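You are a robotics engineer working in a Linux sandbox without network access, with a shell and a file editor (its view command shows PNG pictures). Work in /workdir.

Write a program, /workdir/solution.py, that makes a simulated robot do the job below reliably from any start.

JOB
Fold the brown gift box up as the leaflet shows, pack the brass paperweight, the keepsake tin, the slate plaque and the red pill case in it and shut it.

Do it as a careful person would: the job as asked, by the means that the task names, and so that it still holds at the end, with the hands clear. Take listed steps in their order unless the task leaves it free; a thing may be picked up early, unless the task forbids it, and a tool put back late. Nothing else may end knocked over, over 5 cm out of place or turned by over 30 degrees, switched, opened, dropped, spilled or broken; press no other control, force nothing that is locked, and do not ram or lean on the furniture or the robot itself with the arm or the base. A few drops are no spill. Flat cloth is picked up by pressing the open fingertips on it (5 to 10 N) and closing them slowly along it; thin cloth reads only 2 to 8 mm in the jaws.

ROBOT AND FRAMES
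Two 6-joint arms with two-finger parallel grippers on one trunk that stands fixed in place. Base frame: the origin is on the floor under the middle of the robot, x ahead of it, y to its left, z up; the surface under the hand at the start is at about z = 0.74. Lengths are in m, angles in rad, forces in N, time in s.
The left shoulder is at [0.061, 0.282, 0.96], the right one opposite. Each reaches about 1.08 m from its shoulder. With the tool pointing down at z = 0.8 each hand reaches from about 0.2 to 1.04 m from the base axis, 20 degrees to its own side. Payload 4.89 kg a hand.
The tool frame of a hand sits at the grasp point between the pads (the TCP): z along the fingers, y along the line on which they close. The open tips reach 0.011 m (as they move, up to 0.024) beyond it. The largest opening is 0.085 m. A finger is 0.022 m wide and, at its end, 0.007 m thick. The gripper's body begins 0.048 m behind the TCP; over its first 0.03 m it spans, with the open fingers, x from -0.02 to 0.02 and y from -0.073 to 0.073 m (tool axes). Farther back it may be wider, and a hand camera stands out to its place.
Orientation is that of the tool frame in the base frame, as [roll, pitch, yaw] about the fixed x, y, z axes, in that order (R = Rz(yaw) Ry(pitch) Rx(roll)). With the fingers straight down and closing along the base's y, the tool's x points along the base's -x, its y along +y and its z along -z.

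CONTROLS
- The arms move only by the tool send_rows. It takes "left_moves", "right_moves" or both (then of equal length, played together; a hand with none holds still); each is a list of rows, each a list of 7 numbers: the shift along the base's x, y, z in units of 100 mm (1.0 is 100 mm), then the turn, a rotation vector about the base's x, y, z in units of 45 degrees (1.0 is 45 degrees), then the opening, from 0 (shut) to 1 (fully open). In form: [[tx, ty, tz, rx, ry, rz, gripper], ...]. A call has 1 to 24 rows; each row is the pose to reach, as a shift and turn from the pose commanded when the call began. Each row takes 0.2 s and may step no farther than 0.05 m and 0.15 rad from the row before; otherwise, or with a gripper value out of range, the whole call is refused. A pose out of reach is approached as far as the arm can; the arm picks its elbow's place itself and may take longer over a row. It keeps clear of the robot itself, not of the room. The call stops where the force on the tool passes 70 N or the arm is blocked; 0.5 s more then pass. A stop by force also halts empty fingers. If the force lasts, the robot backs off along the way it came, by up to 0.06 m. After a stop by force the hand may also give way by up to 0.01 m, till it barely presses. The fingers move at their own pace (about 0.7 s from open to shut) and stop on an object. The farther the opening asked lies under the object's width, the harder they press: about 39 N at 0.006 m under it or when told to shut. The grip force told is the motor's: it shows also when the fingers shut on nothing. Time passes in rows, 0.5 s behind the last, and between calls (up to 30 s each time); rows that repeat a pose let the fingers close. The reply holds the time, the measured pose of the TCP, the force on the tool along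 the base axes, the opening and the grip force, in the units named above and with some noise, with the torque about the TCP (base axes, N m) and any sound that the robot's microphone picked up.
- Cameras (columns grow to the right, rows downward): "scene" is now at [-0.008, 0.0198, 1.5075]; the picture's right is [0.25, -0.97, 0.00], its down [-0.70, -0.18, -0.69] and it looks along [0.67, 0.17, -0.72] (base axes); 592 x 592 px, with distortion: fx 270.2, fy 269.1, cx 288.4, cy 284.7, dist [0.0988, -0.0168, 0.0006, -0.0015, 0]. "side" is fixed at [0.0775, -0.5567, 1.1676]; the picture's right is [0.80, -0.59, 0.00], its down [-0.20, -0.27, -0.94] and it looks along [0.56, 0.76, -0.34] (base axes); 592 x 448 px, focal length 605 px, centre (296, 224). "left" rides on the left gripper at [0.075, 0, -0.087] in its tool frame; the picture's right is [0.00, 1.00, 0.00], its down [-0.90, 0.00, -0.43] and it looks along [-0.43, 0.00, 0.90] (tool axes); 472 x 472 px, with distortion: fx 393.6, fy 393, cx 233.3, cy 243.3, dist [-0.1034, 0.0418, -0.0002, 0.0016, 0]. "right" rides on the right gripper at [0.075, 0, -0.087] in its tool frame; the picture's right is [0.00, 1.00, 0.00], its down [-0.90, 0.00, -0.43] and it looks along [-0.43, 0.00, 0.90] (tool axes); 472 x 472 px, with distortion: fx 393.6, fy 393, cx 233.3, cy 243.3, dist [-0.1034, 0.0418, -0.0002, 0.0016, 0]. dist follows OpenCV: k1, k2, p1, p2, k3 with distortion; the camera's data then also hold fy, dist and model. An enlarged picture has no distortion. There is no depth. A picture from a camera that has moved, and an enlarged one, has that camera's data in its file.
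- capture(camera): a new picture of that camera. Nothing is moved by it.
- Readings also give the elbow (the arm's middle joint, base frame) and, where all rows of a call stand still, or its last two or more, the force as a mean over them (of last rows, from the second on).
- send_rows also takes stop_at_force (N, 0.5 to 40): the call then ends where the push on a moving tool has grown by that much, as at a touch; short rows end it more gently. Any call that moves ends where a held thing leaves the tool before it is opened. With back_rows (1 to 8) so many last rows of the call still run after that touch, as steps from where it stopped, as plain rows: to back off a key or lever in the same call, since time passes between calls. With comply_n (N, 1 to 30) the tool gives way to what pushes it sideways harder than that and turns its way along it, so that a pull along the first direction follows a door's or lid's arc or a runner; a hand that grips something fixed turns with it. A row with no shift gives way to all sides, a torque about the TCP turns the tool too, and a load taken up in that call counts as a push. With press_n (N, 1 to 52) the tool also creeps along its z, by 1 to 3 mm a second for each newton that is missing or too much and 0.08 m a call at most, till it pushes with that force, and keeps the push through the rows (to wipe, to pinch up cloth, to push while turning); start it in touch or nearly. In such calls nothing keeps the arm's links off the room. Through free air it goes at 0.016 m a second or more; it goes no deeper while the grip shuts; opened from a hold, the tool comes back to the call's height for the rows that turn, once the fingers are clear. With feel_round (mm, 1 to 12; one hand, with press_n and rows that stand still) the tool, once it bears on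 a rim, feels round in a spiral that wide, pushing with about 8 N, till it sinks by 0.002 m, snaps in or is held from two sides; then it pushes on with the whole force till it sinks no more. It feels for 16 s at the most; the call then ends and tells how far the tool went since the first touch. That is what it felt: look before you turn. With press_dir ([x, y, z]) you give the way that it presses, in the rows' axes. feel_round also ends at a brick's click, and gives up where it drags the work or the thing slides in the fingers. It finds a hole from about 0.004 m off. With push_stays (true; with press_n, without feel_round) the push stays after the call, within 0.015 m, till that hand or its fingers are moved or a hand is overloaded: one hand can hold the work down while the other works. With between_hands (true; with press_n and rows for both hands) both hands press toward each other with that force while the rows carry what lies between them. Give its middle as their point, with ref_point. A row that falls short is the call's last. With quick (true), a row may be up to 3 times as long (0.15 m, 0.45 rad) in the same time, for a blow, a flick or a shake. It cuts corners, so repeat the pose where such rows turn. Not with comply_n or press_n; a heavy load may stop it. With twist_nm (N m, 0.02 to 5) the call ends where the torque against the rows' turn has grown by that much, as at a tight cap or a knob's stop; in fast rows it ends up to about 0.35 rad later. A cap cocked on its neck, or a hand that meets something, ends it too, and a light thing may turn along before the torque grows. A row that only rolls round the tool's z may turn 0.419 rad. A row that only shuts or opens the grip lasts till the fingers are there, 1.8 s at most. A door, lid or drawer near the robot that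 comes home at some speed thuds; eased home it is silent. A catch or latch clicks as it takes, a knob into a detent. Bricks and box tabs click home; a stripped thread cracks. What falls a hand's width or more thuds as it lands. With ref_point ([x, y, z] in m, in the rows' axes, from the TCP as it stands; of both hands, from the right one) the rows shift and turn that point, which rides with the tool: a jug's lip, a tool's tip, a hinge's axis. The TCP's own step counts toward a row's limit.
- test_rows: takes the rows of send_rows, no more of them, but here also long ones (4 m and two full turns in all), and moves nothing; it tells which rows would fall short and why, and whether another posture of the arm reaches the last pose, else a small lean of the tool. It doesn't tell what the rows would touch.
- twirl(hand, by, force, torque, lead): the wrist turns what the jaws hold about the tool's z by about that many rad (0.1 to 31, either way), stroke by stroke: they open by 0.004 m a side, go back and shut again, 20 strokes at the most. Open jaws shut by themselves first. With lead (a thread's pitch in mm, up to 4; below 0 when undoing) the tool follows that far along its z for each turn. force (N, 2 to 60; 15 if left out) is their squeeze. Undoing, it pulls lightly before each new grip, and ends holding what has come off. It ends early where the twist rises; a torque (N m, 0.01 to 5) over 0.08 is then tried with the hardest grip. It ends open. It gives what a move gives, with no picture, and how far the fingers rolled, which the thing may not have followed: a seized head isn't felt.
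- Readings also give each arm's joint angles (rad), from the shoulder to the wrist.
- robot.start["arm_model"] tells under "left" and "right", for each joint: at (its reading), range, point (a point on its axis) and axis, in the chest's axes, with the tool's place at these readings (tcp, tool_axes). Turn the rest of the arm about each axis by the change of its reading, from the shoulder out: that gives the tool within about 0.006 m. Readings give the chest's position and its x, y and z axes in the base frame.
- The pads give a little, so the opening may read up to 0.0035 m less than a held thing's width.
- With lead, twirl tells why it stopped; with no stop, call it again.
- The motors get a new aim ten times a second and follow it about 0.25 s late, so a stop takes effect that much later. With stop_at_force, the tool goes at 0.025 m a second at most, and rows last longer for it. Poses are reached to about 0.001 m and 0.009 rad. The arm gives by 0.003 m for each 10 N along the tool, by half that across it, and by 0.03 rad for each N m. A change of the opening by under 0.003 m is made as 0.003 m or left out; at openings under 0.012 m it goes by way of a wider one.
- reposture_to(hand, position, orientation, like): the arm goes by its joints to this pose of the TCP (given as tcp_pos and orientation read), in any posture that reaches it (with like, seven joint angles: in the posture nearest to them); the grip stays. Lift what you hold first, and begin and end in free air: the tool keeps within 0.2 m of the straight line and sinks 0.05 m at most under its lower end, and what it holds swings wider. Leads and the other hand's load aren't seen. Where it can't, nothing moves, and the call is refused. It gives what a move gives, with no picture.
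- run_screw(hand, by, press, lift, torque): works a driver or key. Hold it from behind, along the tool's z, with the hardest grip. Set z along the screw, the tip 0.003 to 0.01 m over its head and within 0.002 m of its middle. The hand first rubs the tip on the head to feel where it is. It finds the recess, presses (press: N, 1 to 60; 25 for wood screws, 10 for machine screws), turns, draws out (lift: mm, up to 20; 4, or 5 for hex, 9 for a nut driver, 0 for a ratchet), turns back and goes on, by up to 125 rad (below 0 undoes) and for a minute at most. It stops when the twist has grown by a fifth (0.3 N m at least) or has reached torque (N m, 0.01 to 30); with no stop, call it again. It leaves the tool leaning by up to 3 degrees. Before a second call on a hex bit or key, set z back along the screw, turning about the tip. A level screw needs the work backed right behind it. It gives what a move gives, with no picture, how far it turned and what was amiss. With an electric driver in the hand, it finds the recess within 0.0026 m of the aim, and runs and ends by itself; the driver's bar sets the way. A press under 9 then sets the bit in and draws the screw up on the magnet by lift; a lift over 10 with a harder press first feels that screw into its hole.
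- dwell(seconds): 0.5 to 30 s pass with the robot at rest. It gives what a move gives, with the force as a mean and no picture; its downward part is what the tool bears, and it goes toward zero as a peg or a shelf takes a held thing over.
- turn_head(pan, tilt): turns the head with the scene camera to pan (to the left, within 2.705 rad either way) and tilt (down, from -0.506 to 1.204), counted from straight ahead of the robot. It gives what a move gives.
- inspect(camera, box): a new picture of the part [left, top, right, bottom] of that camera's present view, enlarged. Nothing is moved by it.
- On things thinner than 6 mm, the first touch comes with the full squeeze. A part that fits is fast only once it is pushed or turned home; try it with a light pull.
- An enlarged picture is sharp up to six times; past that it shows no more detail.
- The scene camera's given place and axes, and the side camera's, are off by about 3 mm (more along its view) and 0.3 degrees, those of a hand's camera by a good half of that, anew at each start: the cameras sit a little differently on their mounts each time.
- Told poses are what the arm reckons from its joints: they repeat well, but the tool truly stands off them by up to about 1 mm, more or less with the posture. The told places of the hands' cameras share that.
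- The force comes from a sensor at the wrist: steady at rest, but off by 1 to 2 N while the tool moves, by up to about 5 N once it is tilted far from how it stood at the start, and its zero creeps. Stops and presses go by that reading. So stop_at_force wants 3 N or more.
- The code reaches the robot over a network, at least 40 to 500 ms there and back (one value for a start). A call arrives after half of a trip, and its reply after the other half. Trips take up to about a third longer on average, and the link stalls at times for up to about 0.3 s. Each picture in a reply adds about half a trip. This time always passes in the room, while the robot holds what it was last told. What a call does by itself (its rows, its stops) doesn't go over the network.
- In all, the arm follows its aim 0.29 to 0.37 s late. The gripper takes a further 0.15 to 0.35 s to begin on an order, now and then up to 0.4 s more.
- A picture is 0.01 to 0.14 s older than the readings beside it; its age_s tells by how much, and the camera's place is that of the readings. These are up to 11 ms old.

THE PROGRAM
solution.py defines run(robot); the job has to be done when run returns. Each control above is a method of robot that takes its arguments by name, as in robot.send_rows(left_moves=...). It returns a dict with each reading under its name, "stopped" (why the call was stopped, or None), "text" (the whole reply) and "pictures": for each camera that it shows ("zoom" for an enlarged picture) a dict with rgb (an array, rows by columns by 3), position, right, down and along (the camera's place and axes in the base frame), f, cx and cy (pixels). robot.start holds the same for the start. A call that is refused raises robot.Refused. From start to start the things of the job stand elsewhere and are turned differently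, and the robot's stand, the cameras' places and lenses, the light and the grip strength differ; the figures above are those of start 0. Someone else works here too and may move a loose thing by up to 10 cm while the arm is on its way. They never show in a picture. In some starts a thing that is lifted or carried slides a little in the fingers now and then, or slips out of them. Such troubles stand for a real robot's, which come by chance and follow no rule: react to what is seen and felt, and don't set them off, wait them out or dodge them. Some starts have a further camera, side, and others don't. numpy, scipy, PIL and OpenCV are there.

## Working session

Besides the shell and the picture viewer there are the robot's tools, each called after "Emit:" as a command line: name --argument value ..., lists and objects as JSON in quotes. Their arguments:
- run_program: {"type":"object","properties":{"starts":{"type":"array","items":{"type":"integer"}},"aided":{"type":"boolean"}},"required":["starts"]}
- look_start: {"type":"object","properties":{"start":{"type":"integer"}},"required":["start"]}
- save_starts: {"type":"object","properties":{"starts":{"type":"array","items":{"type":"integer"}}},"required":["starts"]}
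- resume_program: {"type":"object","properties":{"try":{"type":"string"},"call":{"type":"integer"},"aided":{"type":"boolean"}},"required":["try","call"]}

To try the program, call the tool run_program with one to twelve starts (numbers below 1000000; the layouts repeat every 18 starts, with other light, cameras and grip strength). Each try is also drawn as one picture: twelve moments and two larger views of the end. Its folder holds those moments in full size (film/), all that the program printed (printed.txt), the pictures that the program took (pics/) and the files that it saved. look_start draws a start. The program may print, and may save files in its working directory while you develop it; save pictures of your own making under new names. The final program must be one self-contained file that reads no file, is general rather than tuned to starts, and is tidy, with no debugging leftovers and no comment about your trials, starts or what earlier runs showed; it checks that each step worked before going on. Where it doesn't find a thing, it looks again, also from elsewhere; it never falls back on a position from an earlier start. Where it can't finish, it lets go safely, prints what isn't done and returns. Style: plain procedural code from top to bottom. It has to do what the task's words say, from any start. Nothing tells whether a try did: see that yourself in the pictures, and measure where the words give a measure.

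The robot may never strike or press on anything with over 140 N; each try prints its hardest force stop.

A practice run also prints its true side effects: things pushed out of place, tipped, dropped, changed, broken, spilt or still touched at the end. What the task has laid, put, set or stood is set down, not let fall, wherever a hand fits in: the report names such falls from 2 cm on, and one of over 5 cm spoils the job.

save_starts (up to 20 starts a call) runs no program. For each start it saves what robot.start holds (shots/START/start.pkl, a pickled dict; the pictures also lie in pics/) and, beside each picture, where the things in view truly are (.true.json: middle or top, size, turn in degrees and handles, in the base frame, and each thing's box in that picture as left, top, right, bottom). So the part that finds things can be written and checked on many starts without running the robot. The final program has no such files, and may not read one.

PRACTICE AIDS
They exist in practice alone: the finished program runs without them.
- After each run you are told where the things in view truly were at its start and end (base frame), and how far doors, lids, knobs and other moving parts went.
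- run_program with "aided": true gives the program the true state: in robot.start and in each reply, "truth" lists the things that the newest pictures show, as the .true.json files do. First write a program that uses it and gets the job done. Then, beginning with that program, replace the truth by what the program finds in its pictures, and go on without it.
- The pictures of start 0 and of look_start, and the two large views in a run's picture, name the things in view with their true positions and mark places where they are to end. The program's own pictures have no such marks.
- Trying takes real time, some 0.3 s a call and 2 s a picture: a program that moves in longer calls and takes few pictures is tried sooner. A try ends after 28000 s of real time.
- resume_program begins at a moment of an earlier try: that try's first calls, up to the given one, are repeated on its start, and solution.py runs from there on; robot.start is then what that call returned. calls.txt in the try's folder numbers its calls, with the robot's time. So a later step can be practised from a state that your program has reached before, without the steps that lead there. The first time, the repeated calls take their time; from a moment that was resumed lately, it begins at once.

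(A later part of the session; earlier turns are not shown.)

Emit:
run_program --starts '[9,11,12,13,16,17,19,38]' --aided true

```text
start 9: the program ran to its end; ended at 720 s after 355 calls; force stops 0; side effects: none; picture: runs/039_start9/film.png
truly, at the start (base frame, m): brown gift box middle [0.552, 0.216, 0.741], turned 7.0 degrees; brass paperweight middle [0.733, -0.003, 0.748], turned -144.0 degrees; brown gift box inside top [0.552, 0.218, 0.743], turned 7.0 degrees; keepsake tin middle [0.593, -0.099, 0.749], turned 108.0 degrees; slate plaque middle [0.594, -0.221, 0.748], turned 30.0 degrees; red pill case middle [0.759, -0.108, 0.748], turned 26.0 degrees; brown gift box back wall middle [0.54, 0.318, 0.741], turned to -0.0 degrees (shut 90.0, open 0.0); brown gift box right side middle [0.664, 0.229, 0.741], turned to -0.0 degrees (shut 90.0, open 0.0); brown gift box right back ear middle [0.652, 0.33, 0.741], turned to 0.0 degrees (shut 90.0, open 0.0); brown gift box left side middle [0.441, 0.204, 0.741], turned to -0.0 degrees (shut 90.0, open 0.0); brown gift box front wall middle [0.564, 0.115, 0.741], turned to -0.0 degrees (shut 90.0, open 0.0); brown gift box left back ear middle [0.429, 0.305, 0.741], turned to 0.0 degrees (shut 90.0, open 0.0); brown gift box right front ear middle [0.675, 0.128, 0.741], turned to -0.0 degrees (shut 90.0, open 0.0); brown gift box wall top middle [0.567, 0.086, 0.741], turned to -0.0 degrees (shut 90.0, open 0.0); brown gift box lid middle [0.529, 0.414, 0.741], turned to 0.0 degrees (shut 90.0, open 0.0); brown gift box left front ear middle [0.453, 0.102, 0.741], turned to -0.0 degrees (shut 90.0, open 0.0)
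truly, at the end (base frame, m): brown gift box middle [0.482, 0.058, 0.784], turned -91.0 degrees; brass paperweight middle [0.81, -0.133, 0.748], turned -145.0 degrees; brown gift box inside top [0.484, 0.058, 0.784], turned -91.0 degrees; keepsake tin middle [0.517, -0.217, 0.749], turned 108.0 degrees; slate plaque middle [0.594, -0.221, 0.748], turned 30.0 degrees; red pill case middle [0.728, -0.182, 0.748], turned 26.0 degrees; blue column middle [0.548, -0.36, 0.767], turned -90.0 degrees; gold star middle [0.438, -0.38, 0.77], turned -90.0 degrees; brown gift box right side middle [0.495, -0.029, 0.805], turned to 89.0 degrees (shut 90.0, open 0.0); brown gift box right front ear middle [0.434, 0.001, 0.847], turned to 89.6 degrees (shut 90.0, open 0.0); brown gift box left side middle [0.497, 0.144, 0.805], turned to 89.6 degrees (shut 90.0, open 0.0); brown gift box left front ear middle [0.436, 0.116, 0.846], turned to 89.6 degrees (shut 90.0, open 0.0); silver collar middle [0.513, -0.42, 0.746], turned -90.0 degrees; wide foot ring middle [0.598, -0.415, 0.747], turned -90.0 degrees; brown gift box wall top middle [0.449, 0.058, 0.868], turned to 84.3 degrees (shut 90.0, open 0.0); brown gift box right back ear middle [0.558, -0.002, 0.764], turned to 85.1 degrees (shut 90.0, open 0.0)
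truly, parts that move: brown gift box back wall turns from 90 (shut) to 0 (open) degrees: -0 at the start, -0.6 to 34.8 on the way, 33.8 at the end; brown gift box right side turns from 90 (shut) to 0 (open) degrees: -0 at the start, -0 to 146.2 on the way, 89 at the end; brown gift box right back ear turns from 90 (shut) to 0 (open) degrees: 0 at the start, -27.8 to 146.2 on the way, 85.1 at the end; brown gift box left side turns from 90 (shut) to 0 (open) degrees: -0 at the start, -0 to 144.7 on the way, 89.6 at the end; brown gift box front wall turns from 90 (shut) to 0 (open) degrees: -0 at the start, -0 to 90.5 on the way, 89.5 at the end; brown gift box left back ear turns from 90 (shut) to 0 (open) degrees: 0 at the start, -23.7 to 144.3 on the way, 85 at the end; brown gift box right front ear turns from 90 (shut) to 0 (open) degrees: -0 at the start, -27.9 to 144.5 on the way, 89.6 at the end; brown gift box wall top turns from 90 (shut) to 0 (open) degrees: -0 at the start, -1.4 to 86.2 on the way, 84.3 at the end
Not done: bend the flap, set the body down, pack the gifts, shut the lid.

start 11: the program ran to its end; ended at 790 s after 395 calls; force stops 0; side effects: none; picture: runs/039_start11/film.png
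truly, at the start (base frame, m): brown gift box middle [0.597, 0.229, 0.741], turned 0.0 degrees; brass paperweight middle [0.488, -0.027, 0.748], turned 24.0 degrees; brown gift box inside top [0.597, 0.231, 0.743], turned 0.0 degrees; keepsake tin middle [0.834, -0.032, 0.749], turned 36.0 degrees; slate plaque middle [0.748, 0.023, 0.748], turned 46.0 degrees; red pill case middle [0.743, -0.161, 0.748], turned -147.0 degrees; brown gift box right back ear middle [0.709, 0.331, 0.741], turned to 0.0 degrees (shut 90.0, open 0.0); brown gift box back wall middle [0.597, 0.331, 0.741], turned to -0.0 degrees (shut 90.0, open 0.0); brown gift box right lid wing middle [0.699, 0.431, 0.741], turned to 0.0 degrees (shut 90.0, open 0.0); brown gift box lid middle [0.598, 0.428, 0.741], turned to 0.0 degrees (shut 90.0, open 0.0); blue column middle [0.598, -0.36, 0.767], turned -90.0 degrees; brown gift box right side middle [0.709, 0.229, 0.741], turned to -0.0 degrees (shut 90.0, open 0.0); box leaflet middle [0.868, 0.507, 0.873], turned -87.0 degrees; gold star middle [0.488, -0.38, 0.77], turned -90.0 degrees; brown gift box left back ear middle [0.485, 0.331, 0.741], turned to 0.0 degrees (shut 90.0, open 0.0); brown gift box left lid wing middle [0.496, 0.432, 0.741], turned to 0.0 degrees (shut 90.0, open 0.0)
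truly, at the end (base frame, m): brown gift box middle [0.461, 0.056, 0.741], turned -90.0 degrees; brass paperweight middle [0.49, 0.056, 0.751], turned -59.0 degrees; brown gift box inside top [0.462, 0.056, 0.743], turned -90.0 degrees; keepsake tin middle [0.435, 0.056, 0.752], turned -44.0 degrees; slate plaque middle [0.461, 0.106, 0.751], turned 0.0 degrees; red pill case middle [0.461, 0.006, 0.751], turned 180.0 degrees; gold star middle [0.488, -0.38, 0.77], turned -90.0 degrees; blue column middle [0.598, -0.36, 0.767], turned -90.0 degrees; brown gift box right side middle [0.46, -0.031, 0.767], turned to 89.6 degrees (shut 90.0, open 0.0); brown gift box right lid wing middle [0.463, -0.027, 0.77], turned to 87.9 degrees (shut 90.0, open 0.0); brown gift box left side middle [0.461, 0.143, 0.767], turned to 90.0 degrees (shut 90.0, open 0.0); brown gift box left lid wing middle [0.463, 0.139, 0.77], turned to 88.0 degrees (shut 90.0, open 0.0); silver collar middle [0.563, -0.42, 0.746], turned -90.0 degrees; brown gift box right back ear middle [0.534, -0.002, 0.767], turned to 90.0 degrees (shut 90.0, open 0.0); brown gift box right front ear middle [0.387, -0.001, 0.767], turned to 89.6 degrees (shut 90.0, open 0.0); brown gift box left back ear middle [0.534, 0.114, 0.767], turned to 90.0 degrees (shut 90.0, open 0.0)
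truly, parts that move: brown gift box right back ear turns from 90 (shut) to 0 (open) degrees: 0 at the start, -27.9 to 144.4 on the way, 90 at the end; brown gift box back wall turns from 90 (shut) to 0 (open) degrees: -0 at the start, -1.2 to 90.5 on the way, 90.5 at the end; brown gift box right lid wing turns from 90 (shut) to 0 (open) degrees: 0 at the start, 0 to 95.3 on the way, 87.9 at the end; brown gift box lid turns from 90 (shut) to 0 (open) degrees: 0 at the start, 0 to 92 on the way, 92 at the end; brown gift box right side turns from 90 (shut) to 0 (open) degrees: -0 at the start, -0 to 146.4 on the way, 89.6 at the end; brown gift box left back ear turns from 90 (shut) to 0 (open) degrees: 0 at the start, -26.5 to 141.9 on the way, 90 at the end; brown gift box left lid wing turns from 90 (shut) to 0 (open) degrees: 0 at the start, 0 to 95.3 on the way, 88 at the end; brown gift box left side turns from 90 (shut) to 0 (open) degrees: -0 at the start, -0 to 145.7 on the way, 90 at the end
The box is folded, packed and shut.

start 12: the program ran to its end; ended at 145 s after 62 calls; force stops 0; side effects: none; picture: runs/039_start12/film.png
truly, at the start (base frame, m): brown gift box middle [0.53, 0.162, 0.741], turned 91.0 degrees; brass paperweight middle [0.534, -0.017, 0.748], turned 153.0 degrees; brown gift box inside top [0.528, 0.162, 0.743], turned 91.0 degrees; keepsake tin middle [0.71, -0.155, 0.749], turned 45.0 degrees; slate plaque middle [0.819, 0.012, 0.748], turned 62.0 degrees; red pill case middle [0.603, -0.027, 0.748], turned -87.0 degrees; brown gift box right front ear middle [0.63, 0.276, 0.741], turned to -0.0 degrees (shut 90.0, open 0.0); brown gift box right side middle [0.527, 0.274, 0.741], turned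 to -0.0 degrees (shut 90.0, open 0.0); blue column middle [0.598, -0.36, 0.767], turned -90.0 degrees; brown gift box front wall middle [0.632, 0.164, 0.741], turned to -0.0 degrees (shut 90.0, open 0.0); brown gift box wall top middle [0.661, 0.165, 0.741], turned to -0.0 degrees (shut 90.0, open 0.0); brown gift box inner wall middle [0.689, 0.166, 0.741], turned to -0.0 degrees (shut 90.0, open 0.0); brown gift box right back ear middle [0.426, 0.272, 0.741], turned to 0.0 degrees (shut 90.0, open 0.0); wide foot ring middle [0.648, -0.415, 0.747], turned -90.0 degrees; brown gift box back wall middle [0.428, 0.16, 0.741], turned to -0.0 degrees (shut 90.0, open 0.0); silver collar middle [0.563, -0.42, 0.746], turned -90.0 degrees
truly, at the end (base frame, m): brown gift box middle [0.53, 0.162, 0.741], turned 91.0 degrees; brass paperweight middle [0.546, -0.214, 0.748], turned 153.0 degrees; brown gift box inside top [0.528, 0.162, 0.743], turned 91.0 degrees; keepsake tin middle [0.71, -0.155, 0.749], turned 45.0 degrees; slate plaque middle [0.881, -0.105, 0.748], turned 62.0 degrees; red pill case middle [0.642, -0.209, 0.748], turned -87.0 degrees; gold star middle [0.488, -0.38, 0.77], turned -90.0 degrees; brown gift box right side middle [0.527, 0.274, 0.741], turned to -0.0 degrees (shut 90.0, open 0.0); brown gift box right back ear middle [0.426, 0.272, 0.741], turned to 0.0 degrees (shut 90.0, open 0.0); blue column middle [0.598, -0.36, 0.767], turned -90.0 degrees; brown gift box right front ear middle [0.63, 0.276, 0.741], turned to -0.0 degrees (shut 90.0, open 0.0); brown gift box right lid wing middle [0.325, 0.259, 0.741], turned to 0.0 degrees (shut 90.0, open 0.0); silver collar middle [0.563, -0.42, 0.746], turned -90.0 degrees; brown gift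 box back wall middle [0.428, 0.16, 0.741], turned to -0.0 degrees (shut 90.0, open 0.0); wide foot ring middle [0.648, -0.415, 0.747], turned -90.0 degrees; name plate middle [0.473, -0.495, 0.761], turned -90.0 degrees
truly, parts that move: brown gift box right front ear turns from 90 (shut) to 0 (open) degrees: -0 at the start, -0 to -0 on the way, -0 at the end; brown gift box right side turns from 90 (shut) to 0 (open) degrees: -0 at the start, -0 to -0 on the way, -0 at the end; brown gift box front wall turns from 90 (shut) to 0 (open) degrees: -0 at the start, -0 to -0 on the way, -0 at the end; brown gift box wall top turns from 90 (shut) to 0 (open) degrees: -0 at the start, -0 to -0 on the way, -0 at the end; brown gift box inner wall turns from 90 (shut) to 0 (open) degrees: -0 at the start, -0 to -0 on the way, -0 at the end; brown gift box right back ear turns from 90 (shut) to 0 (open) degrees: 0 at the start, 0 to 0 on the way, 0 at the end; brown gift box back wall turns from 90 (shut) to 0 (open) degrees: -0 at the start, -0 to -0 on the way, -0 at the end; brown gift box right lid wing turns from 90 (shut) to 0 (open) degrees: 0 at the start, 0 to 0 on the way, 0 at the end
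make_room: a pose was out of reach
make_room: a pose was out of reach
make_room: a pose was out of reach
Not done: make room for it, lay it straight, check the room round it, measure it, fold the right side, fold the left side, fold the left ears, fold the right ears, crease the inner wall, crease the front wall, lock the front wall, crease the back wall, bend the left wing, bend the right wing, bend the flap, set the body down, pack the gifts, shut the lid.

start 13: the program ran to its end; ended at 749 s after 361 calls; force stops 0; side effects: none; picture: runs/039_start13/film.png
truly, at the start (base frame, m): brown gift box middle [0.673, 0.218, 0.741], turned 54.0 degrees; brass paperweight middle [0.749, -0.178, 0.748], turned 12.0 degrees; brown gift box inside top [0.672, 0.219, 0.743], turned 54.0 degrees; keepsake tin middle [0.716, -0.019, 0.749], turned -2.0 degrees; slate plaque middle [0.637, -0.086, 0.748], turned -125.0 degrees; red pill case middle [0.531, 0.049, 0.748], turned -154.0 degrees; blue column middle [0.598, -0.41, 0.767], turned -90.0 degrees; brown gift box back wall middle [0.59, 0.278, 0.741], turned to -0.0 degrees (shut 90.0, open 0.0); brown gift box lid middle [0.512, 0.335, 0.741], turned to 0.0 degrees (shut 90.0, open 0.0); brown gift box left lid wing middle [0.449, 0.255, 0.741], turned to 0.0 degrees (shut 90.0, open 0.0); brown gift box left back ear middle [0.525, 0.187, 0.741], turned to 0.0 degrees (shut 90.0, open 0.0); brown gift box right lid wing middle [0.569, 0.419, 0.741], turned to 0.0 degrees (shut 90.0, open 0.0); brown gift box right back ear middle [0.656, 0.369, 0.741], turned to 0.0 degrees (shut 90.0, open 0.0); wide foot ring middle [0.648, -0.465, 0.747], turned -90.0 degrees; brown gift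 box lid flap middle [0.437, 0.39, 0.741], turned to 0.0 degrees (shut 90.0, open 0.0); brown gift box left side middle [0.607, 0.127, 0.741], turned to -0.0 degrees (shut 90.0, open 0.0)
truly, at the end (base frame, m): brown gift box middle [0.482, 0.059, 0.785], turned -90.0 degrees; brass paperweight middle [0.749, -0.178, 0.748], turned 12.0 degrees; brown gift box inside top [0.485, 0.059, 0.785], turned -90.0 degrees; keepsake tin middle [0.807, -0.141, 0.749], turned -2.0 degrees; slate plaque middle [0.663, -0.19, 0.748], turned -126.0 degrees; red pill case middle [0.467, -0.227, 0.748], turned -168.0 degrees; brown gift box right side middle [0.497, -0.027, 0.806], turned to 89.2 degrees (shut 90.0, open 0.0); brown gift box right front ear middle [0.437, 0.002, 0.848], turned to 89.6 degrees (shut 90.0, open 0.0); brown gift box left side middle [0.497, 0.146, 0.806], turned to 89.6 degrees (shut 90.0, open 0.0); brown gift box left front ear middle [0.436, 0.117, 0.848], turned to 89.6 degrees (shut 90.0, open 0.0); gold star middle [0.488, -0.43, 0.77], turned -90.0 degrees; blue column middle [0.598, -0.41, 0.767], turned -90.0 degrees; brown gift box wall top middle [0.451, 0.059, 0.869], turned to 88.9 degrees (shut 90.0, open 0.0); brown gift box front wall middle [0.434, 0.059, 0.85], turned to 89.4 degrees (shut 90.0, open 0.0); brown gift box inner wall middle [0.44, 0.059, 0.846], turned to 90.3 degrees (shut 90.0, open 0.0); brown gift box right back ear middle [0.56, 0.001, 0.763], turned to 84.8 degrees (shut 90.0, open 0.0)
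truly, parts that move: brown gift box back wall turns from 90 (shut) to 0 (open) degrees: -0 at the start, -1.2 to 34.9 on the way, 34.5 at the end; brown gift box lid turns from 90 (shut) to 0 (open) degrees: 0 at the start, 0 to 0.2 on the way, -0 at the end; brown gift box left lid wing turns from 90 (shut) to 0 (open) degrees: 0 at the start, 0 to 94.3 on the way, 51.4 at the end; brown gift box left back ear turns from 90 (shut) to 0 (open) degrees: 0 at the start, -27.3 to 142.7 on the way, 85.2 at the end; brown gift box right lid wing turns from 90 (shut) to 0 (open) degrees: 0 at the start, 0 to 95.9 on the way, 51.9 at the end; brown gift box right back ear turns from 90 (shut) to 0 (open) degrees: 0 at the start, -27.8 to 146 on the way, 84.8 at the end; brown gift box lid flap turns from 90 (shut) to 0 (open) degrees: 0 at the start, 0 to 1.2 on the way, 1.1 at the end; brown gift box left side turns from 90 (shut) to 0 (open) degrees: -0 at the start, -0 to 146 on the way, 89.6 at the end
Not done: bend the flap, set the body down, pack the gifts, shut the lid.

start 16: the program ran to its end; ended at 669 s after 341 calls; force stops 0; side effects: none; picture: runs/039_start16/film.png
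truly, at the start (base frame, m): brown gift box middle [0.503, 0.222, 0.741], turned 9.0 degrees; brass paperweight middle [0.704, -0.061, 0.748], turned 73.0 degrees; brown gift box inside top [0.503, 0.224, 0.743], turned 9.0 degrees; keepsake tin middle [0.472, -0.029, 0.749], turned 177.0 degrees; slate plaque middle [0.734, 0.01, 0.748], turned 77.0 degrees; red pill case middle [0.615, -0.031, 0.748], turned -141.0 degrees; brown gift box right lid wing middle [0.57, 0.438, 0.741], turned to 0.0 degrees (shut 90.0, open 0.0); brown gift box right back ear middle [0.597, 0.341, 0.741], turned to 0.0 degrees (shut 90.0, open 0.0); blue column middle [0.548, -0.36, 0.767], turned -90.0 degrees; box leaflet middle [0.877, 0.603, 0.873], turned -89.0 degrees; brown gift box lid middle [0.471, 0.419, 0.741], turned to 0.0 degrees (shut 90.0, open 0.0); wide foot ring middle [0.598, -0.415, 0.747], turned -90.0 degrees; brown gift box right side middle [0.614, 0.24, 0.741], turned to -0.0 degrees (shut 90.0, open 0.0); brown gift box lid flap middle [0.456, 0.51, 0.741], turned to 0.0 degrees (shut 90.0, open 0.0); brown gift box back wall middle [0.487, 0.323, 0.741], turned to -0.0 degrees (shut 90.0, open 0.0); silver collar middle [0.513, -0.42, 0.746], turned -90.0 degrees
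truly, at the end (base frame, m): brown gift box middle [0.462, 0.056, 0.741], turned -90.0 degrees; brass paperweight middle [0.493, 0.056, 0.751], turned 64.0 degrees; brown gift box inside top [0.463, 0.056, 0.743], turned -90.0 degrees; keepsake tin middle [0.437, 0.058, 0.752], turned 98.0 degrees; slate plaque middle [0.462, 0.107, 0.751], turned 1.0 degrees; red pill case middle [0.463, 0.008, 0.751], turned -180.0 degrees; blue column middle [0.548, -0.36, 0.767], turned -90.0 degrees; gold star middle [0.438, -0.38, 0.77], turned -90.0 degrees; brown gift box right side middle [0.462, -0.03, 0.767], turned to 89.5 degrees (shut 90.0, open 0.0); brown gift box right lid wing middle [0.464, -0.026, 0.77], turned to 87.9 degrees (shut 90.0, open 0.0); silver collar middle [0.513, -0.42, 0.746], turned -90.0 degrees; brown gift box left side middle [0.461, 0.143, 0.767], turned to 89.8 degrees (shut 90.0, open 0.0); brown gift box left lid wing middle [0.464, 0.139, 0.77], turned to 87.9 degrees (shut 90.0, open 0.0); brown gift box right back ear middle [0.535, -0.001, 0.767], turned to 90.0 degrees (shut 90.0, open 0.0); wide foot ring middle [0.598, -0.415, 0.747], turned -90.0 degrees; brown gift box right front ear middle [0.389, -0.001, 0.767], turned to 89.6 degrees (shut 90.0, open 0.0)
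truly, parts that move: brown gift box right lid wing turns from 90 (shut) to 0 (open) degrees: 0 at the start, 0 to 94.9 on the way, 87.9 at the end; brown gift box right back ear turns from 90 (shut) to 0 (open) degrees: 0 at the start, -27.7 to 144.2 on the way, 90 at the end; brown gift box lid turns from 90 (shut) to 0 (open) degrees: 0 at the start, 0 to 92.1 on the way, 92.1 at the end; brown gift box right side turns from 90 (shut) to 0 (open) degrees: -0 at the start, -0 to 146.1 on the way, 89.5 at the end; brown gift box lid flap turns from 90 (shut) to 0 (open) degrees: 0 at the start, 0 to 172 on the way, 102.1 at the end; brown gift box back wall turns from 90 (shut) to 0 (open) degrees: -0 at the start, -1 to 90.5 on the way, 90.5 at the end; brown gift box left lid wing turns from 90 (shut) to 0 (open) degrees: 0 at the start, 0 to 95 on the way, 87.9 at the end; brown gift box left back ear turns from 90 (shut) to 0 (open) degrees: 0 at the start, -25.1 to 143 on the way, 90 at the end
The box is folded, packed and shut.

start 17: the program ran to its end; ended at 648 s after 298 calls; force stops 0; side effects: none; picture: runs/039_start17/film.png
truly, at the start (base frame, m): brown gift box middle [0.542, 0.176, 0.741], turned -112.0 degrees; brass paperweight middle [0.613, -0.031, 0.748], turned -14.0 degrees; brown gift box inside top [0.543, 0.175, 0.743], turned -112.0 degrees; keepsake tin middle [0.603, -0.154, 0.749], turned 35.0 degrees; slate plaque middle [0.725, -0.058, 0.748], turned -93.0 degrees; red pill case middle [0.852, -0.202, 0.748], turned 106.0 degrees; blue column middle [0.648, -0.46, 0.767], turned -90.0 degrees; brown gift box back wall middle [0.637, 0.138, 0.741], turned to -0.0 degrees (shut 90.0, open 0.0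); brown gift box left side middle [0.584, 0.28, 0.741], turned to 0.0 degrees (shut 90.0, open 0.0); brown gift box left back ear middle [0.678, 0.242, 0.741], turned to 0.0 degrees (shut 90.0, open 0.0); gold star middle [0.538, -0.48, 0.77], turned -90.0 degrees; brown gift box front wall middle [0.447, 0.214, 0.741], turned to -0.0 degrees (shut 90.0, open 0.0); brown gift box right side middle [0.5, 0.072, 0.741], turned to 0.0 degrees (shut 90.0, open 0.0); brown gift box left front ear middle [0.489, 0.318, 0.741], turned to -0.0 degrees (shut 90.0, open 0.0); brown gift box right back ear middle [0.594, 0.034, 0.741], turned to 0.0 degrees (shut 90.0, open 0.0); brown gift box lid middle [0.727, 0.101, 0.741], turned to 0.0 degrees (shut 90.0, open 0.0)
truly, at the end (base frame, m): brown gift box middle [0.46, 0.058, 0.741], turned -90.0 degrees; brass paperweight middle [0.489, 0.059, 0.751], turned -45.0 degrees; brown gift box inside top [0.462, 0.058, 0.743], turned -90.0 degrees; keepsake tin middle [0.433, 0.06, 0.752], turned -45.0 degrees; slate plaque middle [0.46, 0.108, 0.751], turned 0.0 degrees; red pill case middle [0.461, 0.008, 0.751], turned -180.0 degrees; brown gift box right side middle [0.46, -0.028, 0.767], turned to 89.7 degrees (shut 90.0, open 0.0); brown gift box right lid wing middle [0.462, -0.024, 0.77], turned to 87.9 degrees (shut 90.0, open 0.0); brown gift box left side middle [0.46, 0.145, 0.767], turned to 89.8 degrees (shut 90.0, open 0.0); brown gift box left lid wing middle [0.463, 0.141, 0.77], turned to 87.9 degrees (shut 90.0, open 0.0); brown gift box right back ear middle [0.533, 0.0, 0.767], turned to 90.0 degrees (shut 90.0, open 0.0); brown gift box right front ear middle [0.387, 0.001, 0.767], turned to 89.6 degrees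 (shut 90.0, open 0.0); brown gift box left back ear middle [0.534, 0.116, 0.767], turned to 90.0 degrees (shut 90.0, open 0.0); gold star middle [0.538, -0.48, 0.77], turned -90.0 degrees; brown gift box left front ear middle [0.387, 0.116, 0.767], turned to 89.6 degrees (shut 90.0, open 0.0); brown gift box lid middle [0.465, 0.058, 0.789], turned to 92.1 degrees (shut 90.0, open 0.0)
truly, parts that move: brown gift box back wall turns from 90 (shut) to 0 (open) degrees: -0 at the start, -1.2 to 90.5 on the way, 90.5 at the end; brown gift box left side turns from 90 (shut) to 0 (open) degrees: 0 at the start, 0 to 146.6 on the way, 89.8 at the end; brown gift box left back ear turns from 90 (shut) to 0 (open) degrees: 0 at the start, -27.9 to 144.7 on the way, 90 at the end; brown gift box front wall turns from 90 (shut) to 0 (open) degrees: -0 at the start, -0 to 90.5 on the way, 89.5 at the end; brown gift box right side turns from 90 (shut) to 0 (open) degrees: 0 at the start, 0 to 146.5 on the way, 89.7 at the end; brown gift box left front ear turns from 90 (shut) to 0 (open) degrees: -0 at the start, -27.9 to 143.7 on the way, 89.6 at the end; brown gift box right back ear turns from 90 (shut) to 0 (open) degrees: 0 at the start, -27.9 to 145.4 on the way, 90 at the end; brown gift box lid turns from 90 (shut) to 0 (open) degrees: 0 at the start, 0 to 92.1 on the way, 92.1 at the end
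The box is folded, packed and shut.

start 19: the program ran to its end; ended at 645 s after 308 calls; force stops 0; side effects: none; picture: runs/039_start19/film.png
truly, at the start (base frame, m): brown gift box middle [0.608, 0.148, 0.741], turned 113.0 degrees; brass paperweight middle [0.668, -0.203, 0.748], turned 177.0 degrees; brown gift box inside top [0.606, 0.147, 0.743], turned 113.0 degrees; keepsake tin middle [0.557, -0.144, 0.749], turned -170.0 degrees; slate plaque middle [0.873, -0.203, 0.748], turned -42.0 degrees; red pill case middle [0.813, -0.005, 0.748], turned -47.0 degrees; brown gift box right back ear middle [0.47, 0.21, 0.741], turned to 0.0 degrees (shut 90.0, open 0.0); brown gift box right side middle [0.563, 0.251, 0.741], turned to -0.0 degrees (shut 90.0, open 0.0); brown gift box back wall middle [0.514, 0.107, 0.741], turned to -0.0 degrees (shut 90.0, open 0.0); brown gift box right lid wing middle [0.382, 0.161, 0.741], turned to 0.0 degrees (shut 90.0, open 0.0); brown gift box right front ear middle [0.657, 0.291, 0.741], turned to -0.0 degrees (shut 90.0, open 0.0); brown gift box lid middle [0.425, 0.069, 0.741], turned to 0.0 degrees (shut 90.0, open 0.0); brown gift box front wall middle [0.702, 0.188, 0.741], turned to -0.0 degrees (shut 90.0, open 0.0); brown gift box left lid wing middle [0.462, -0.026, 0.741], turned to 0.0 degrees (shut 90.0, open 0.0); gold star middle [0.538, -0.48, 0.77], turned -90.0 degrees; brown gift box wall top middle [0.728, 0.2, 0.741], turned to -0.0 degrees (shut 90.0, open 0.0)
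truly, at the end (base frame, m): brown gift box middle [0.462, 0.054, 0.741], turned -90.0 degrees; brass paperweight middle [0.493, 0.055, 0.751], turned 97.0 degrees; brown gift box inside top [0.464, 0.054, 0.743], turned -90.0 degrees; keepsake tin middle [0.438, 0.054, 0.752], turned 114.0 degrees; slate plaque middle [0.463, 0.104, 0.751], turned 0.0 degrees; red pill case middle [0.464, 0.006, 0.751], turned 0.0 degrees; brown gift box right side middle [0.462, -0.032, 0.767], turned to 89.6 degrees (shut 90.0, open 0.0); brown gift box right lid wing middle [0.464, -0.028, 0.77], turned to 87.9 degrees (shut 90.0, open 0.0); brown gift box left side middle [0.463, 0.141, 0.767], turned to 89.7 degrees (shut 90.0, open 0.0); brown gift box left lid wing middle [0.465, 0.137, 0.77], turned to 87.9 degrees (shut 90.0, open 0.0); brown gift box right back ear middle [0.535, -0.004, 0.767], turned to 90.0 degrees (shut 90.0, open 0.0); brown gift box right front ear middle [0.389, -0.003, 0.767], turned to 89.6 degrees (shut 90.0, open 0.0); brown gift box left back ear middle [0.536, 0.112, 0.767], turned to 90.0 degrees (shut 90.0, open 0.0); gold star middle [0.538, -0.48, 0.77], turned -90.0 degrees; brown gift box lid middle [0.467, 0.054, 0.789], turned to 92.0 degrees (shut 90.0, open 0.0); brown gift box left front ear middle [0.389, 0.112, 0.767], turned to 89.6 degrees (shut 90.0, open 0.0)
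truly, parts that move: brown gift box right back ear turns from 90 (shut) to 0 (open) degrees: 0 at the start, -27.9 to 144.5 on the way, 90 at the end; brown gift box right side turns from 90 (shut) to 0 (open) degrees: -0 at the start, -0 to 146.7 on the way, 89.6 at the end; brown gift box back wall turns from 90 (shut) to 0 (open) degrees: -0 at the start, -1.3 to 90.5 on the way, 90.5 at the end; brown gift box right lid wing turns from 90 (shut) to 0 (open) degrees: 0 at the start, 0 to 95.6 on the way, 87.9 at the end; brown gift box right front ear turns from 90 (shut) to 0 (open) degrees: -0 at the start, -27.9 to 146 on the way, 89.6 at the end; brown gift box lid turns from 90 (shut) to 0 (open) degrees: 0 at the start, 0 to 92 on the way, 92 at the end; brown gift box front wall turns from 90 (shut) to 0 (open) degrees: -0 at the start, -0.1 to 90.5 on the way, 89.5 at the end; brown gift box left lid wing turns from 90 (shut) to 0 (open) degrees: 0 at the start, 0 to 96.2 on the way, 87.9 at the end
The box is folded, packed and shut.

start 38: the program ran to its end; ended at 553 s after 276 calls; force stops 1, the hardest at 80 N; side effects: none; picture: runs/039_start38/film.png
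truly, at the start (base frame, m): brown gift box middle [0.534, 0.082, 0.741], turned -95.0 degrees; brass paperweight middle [0.603, -0.203, 0.748], turned 76.0 degrees; brown gift box inside top [0.536, 0.082, 0.743], turned -95.0 degrees; keepsake tin middle [0.497, -0.188, 0.749], turned -98.0 degrees; slate plaque middle [0.695, -0.197, 0.748], turned -159.0 degrees; red pill case middle [0.77, -0.308, 0.748], turned -66.0 degrees; blue column middle [0.598, -0.51, 0.767], turned -90.0 degrees; brown gift box left side middle [0.543, 0.194, 0.741], turned to -0.0 degrees (shut 90.0, open 0.0); brown gift box left front ear middle [0.441, 0.202, 0.741], turned to -0.0 degrees (shut 90.0, open 0.0); brown gift box left back ear middle [0.644, 0.186, 0.741], turned to 0.0 degrees (shut 90.0, open 0.0); brown gift box front wall middle [0.432, 0.091, 0.741], turned to -0.0 degrees (shut 90.0, open 0.0); wide foot ring middle [0.648, -0.565, 0.747], turned -90.0 degrees; brown gift box back wall middle [0.636, 0.074, 0.741], turned to -0.0 degrees (shut 90.0, open 0.0); brown gift box wall top middle [0.403, 0.093, 0.741], turned to -0.0 degrees (shut 90.0, open 0.0); silver collar middle [0.563, -0.57, 0.746], turned -90.0 degrees; gold star middle [0.488, -0.53, 0.77], turned -90.0 degrees
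truly, at the end (base frame, m): brown gift box middle [0.484, 0.056, 0.784], turned -90.0 degrees; brass paperweight middle [0.603, -0.203, 0.748], turned 76.0 degrees; brown gift box inside top [0.486, 0.056, 0.784], turned -90.0 degrees; keepsake tin middle [0.497, -0.188, 0.749], turned -98.0 degrees; slate plaque middle [0.695, -0.197, 0.748], turned -159.0 degrees; red pill case middle [0.77, -0.308, 0.748], turned -66.0 degrees; brown gift box right side middle [0.498, -0.031, 0.805], turned to 89.1 degrees (shut 90.0, open 0.0); brown gift box right front ear middle [0.437, -0.002, 0.846], turned to 89.6 degrees (shut 90.0, open 0.0); brown gift box left side middle [0.498, 0.142, 0.805], turned to 89.4 degrees (shut 90.0, open 0.0); brown gift box left front ear middle [0.437, 0.113, 0.846], turned to 89.6 degrees (shut 90.0, open 0.0); brown gift box wall top middle [0.451, 0.056, 0.867], turned to 86.5 degrees (shut 90.0, open 0.0); brown gift box front wall middle [0.434, 0.056, 0.848], turned to 89.4 degrees (shut 90.0, open 0.0); brown gift box inner wall middle [0.44, 0.056, 0.844], turned to 92.7 degrees (shut 90.0, open 0.0); brown gift box right back ear middle [0.561, -0.003, 0.764], turned to 84.7 degrees (shut 90.0, open 0.0); wheel guard middle [0.568, 0.635, 0.773], turned 0.0 degrees; brown gift box left back ear middle [0.561, 0.114, 0.763], turned to 84.9 degrees (shut 90.0, open 0.0)
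truly, parts that move: brown gift box left side turns from 90 (shut) to 0 (open) degrees: -0 at the start, -0 to 146.6 on the way, 89.4 at the end; brown gift box left front ear turns from 90 (shut) to 0 (open) degrees: -0 at the start, -27.9 to 143.8 on the way, 89.6 at the end; brown gift box left back ear turns from 90 (shut) to 0 (open) degrees: 0 at the start, -27.9 to 146.2 on the way, 84.9 at the end; brown gift box front wall turns from 90 (shut) to 0 (open) degrees: -0 at the start, -0 to 90.6 on the way, 89.4 at the end; brown gift box back wall turns from 90 (shut) to 0 (open) degrees: -0 at the start, -1.1 to 34.3 on the way, 33.7 at the end; brown gift box wall top turns from 90 (shut) to 0 (open) degrees: -0 at the start, -1.3 to 88.4 on the way, 86.5 at the end; brown gift box right back ear turns from 90 (shut) to 0 (open) degrees: 0 at the start, -27.9 to 146 on the way, 84.7 at the end; brown gift box right side turns from 90 (shut) to 0 (open) degrees: -0 at the start, -0 to 146.3 on the way, 89.1 at the end
lock_front: stopped in row 12 (right hand): the force on the tool passed its limit at 80 N (the readings are from after the stop); the commanded pose is now the measured one
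Not done: bend the flap, set the body down, pack the gifts, shut the lid.
```

```bash
cd /workdir; ls; ls runs | tail -20
```

```text
__pycache__
dev
pics
runs
shots
solution.py
start0
036_start18
036_start20
036_start29
036_start33
036_start4
036_start7
037_start1
037_start3
037_start5
037_start6
037_start8
038_start2
039_start11
039_start12
039_start13
039_start16
039_start17
039_start19
039_start38
039_start9
```

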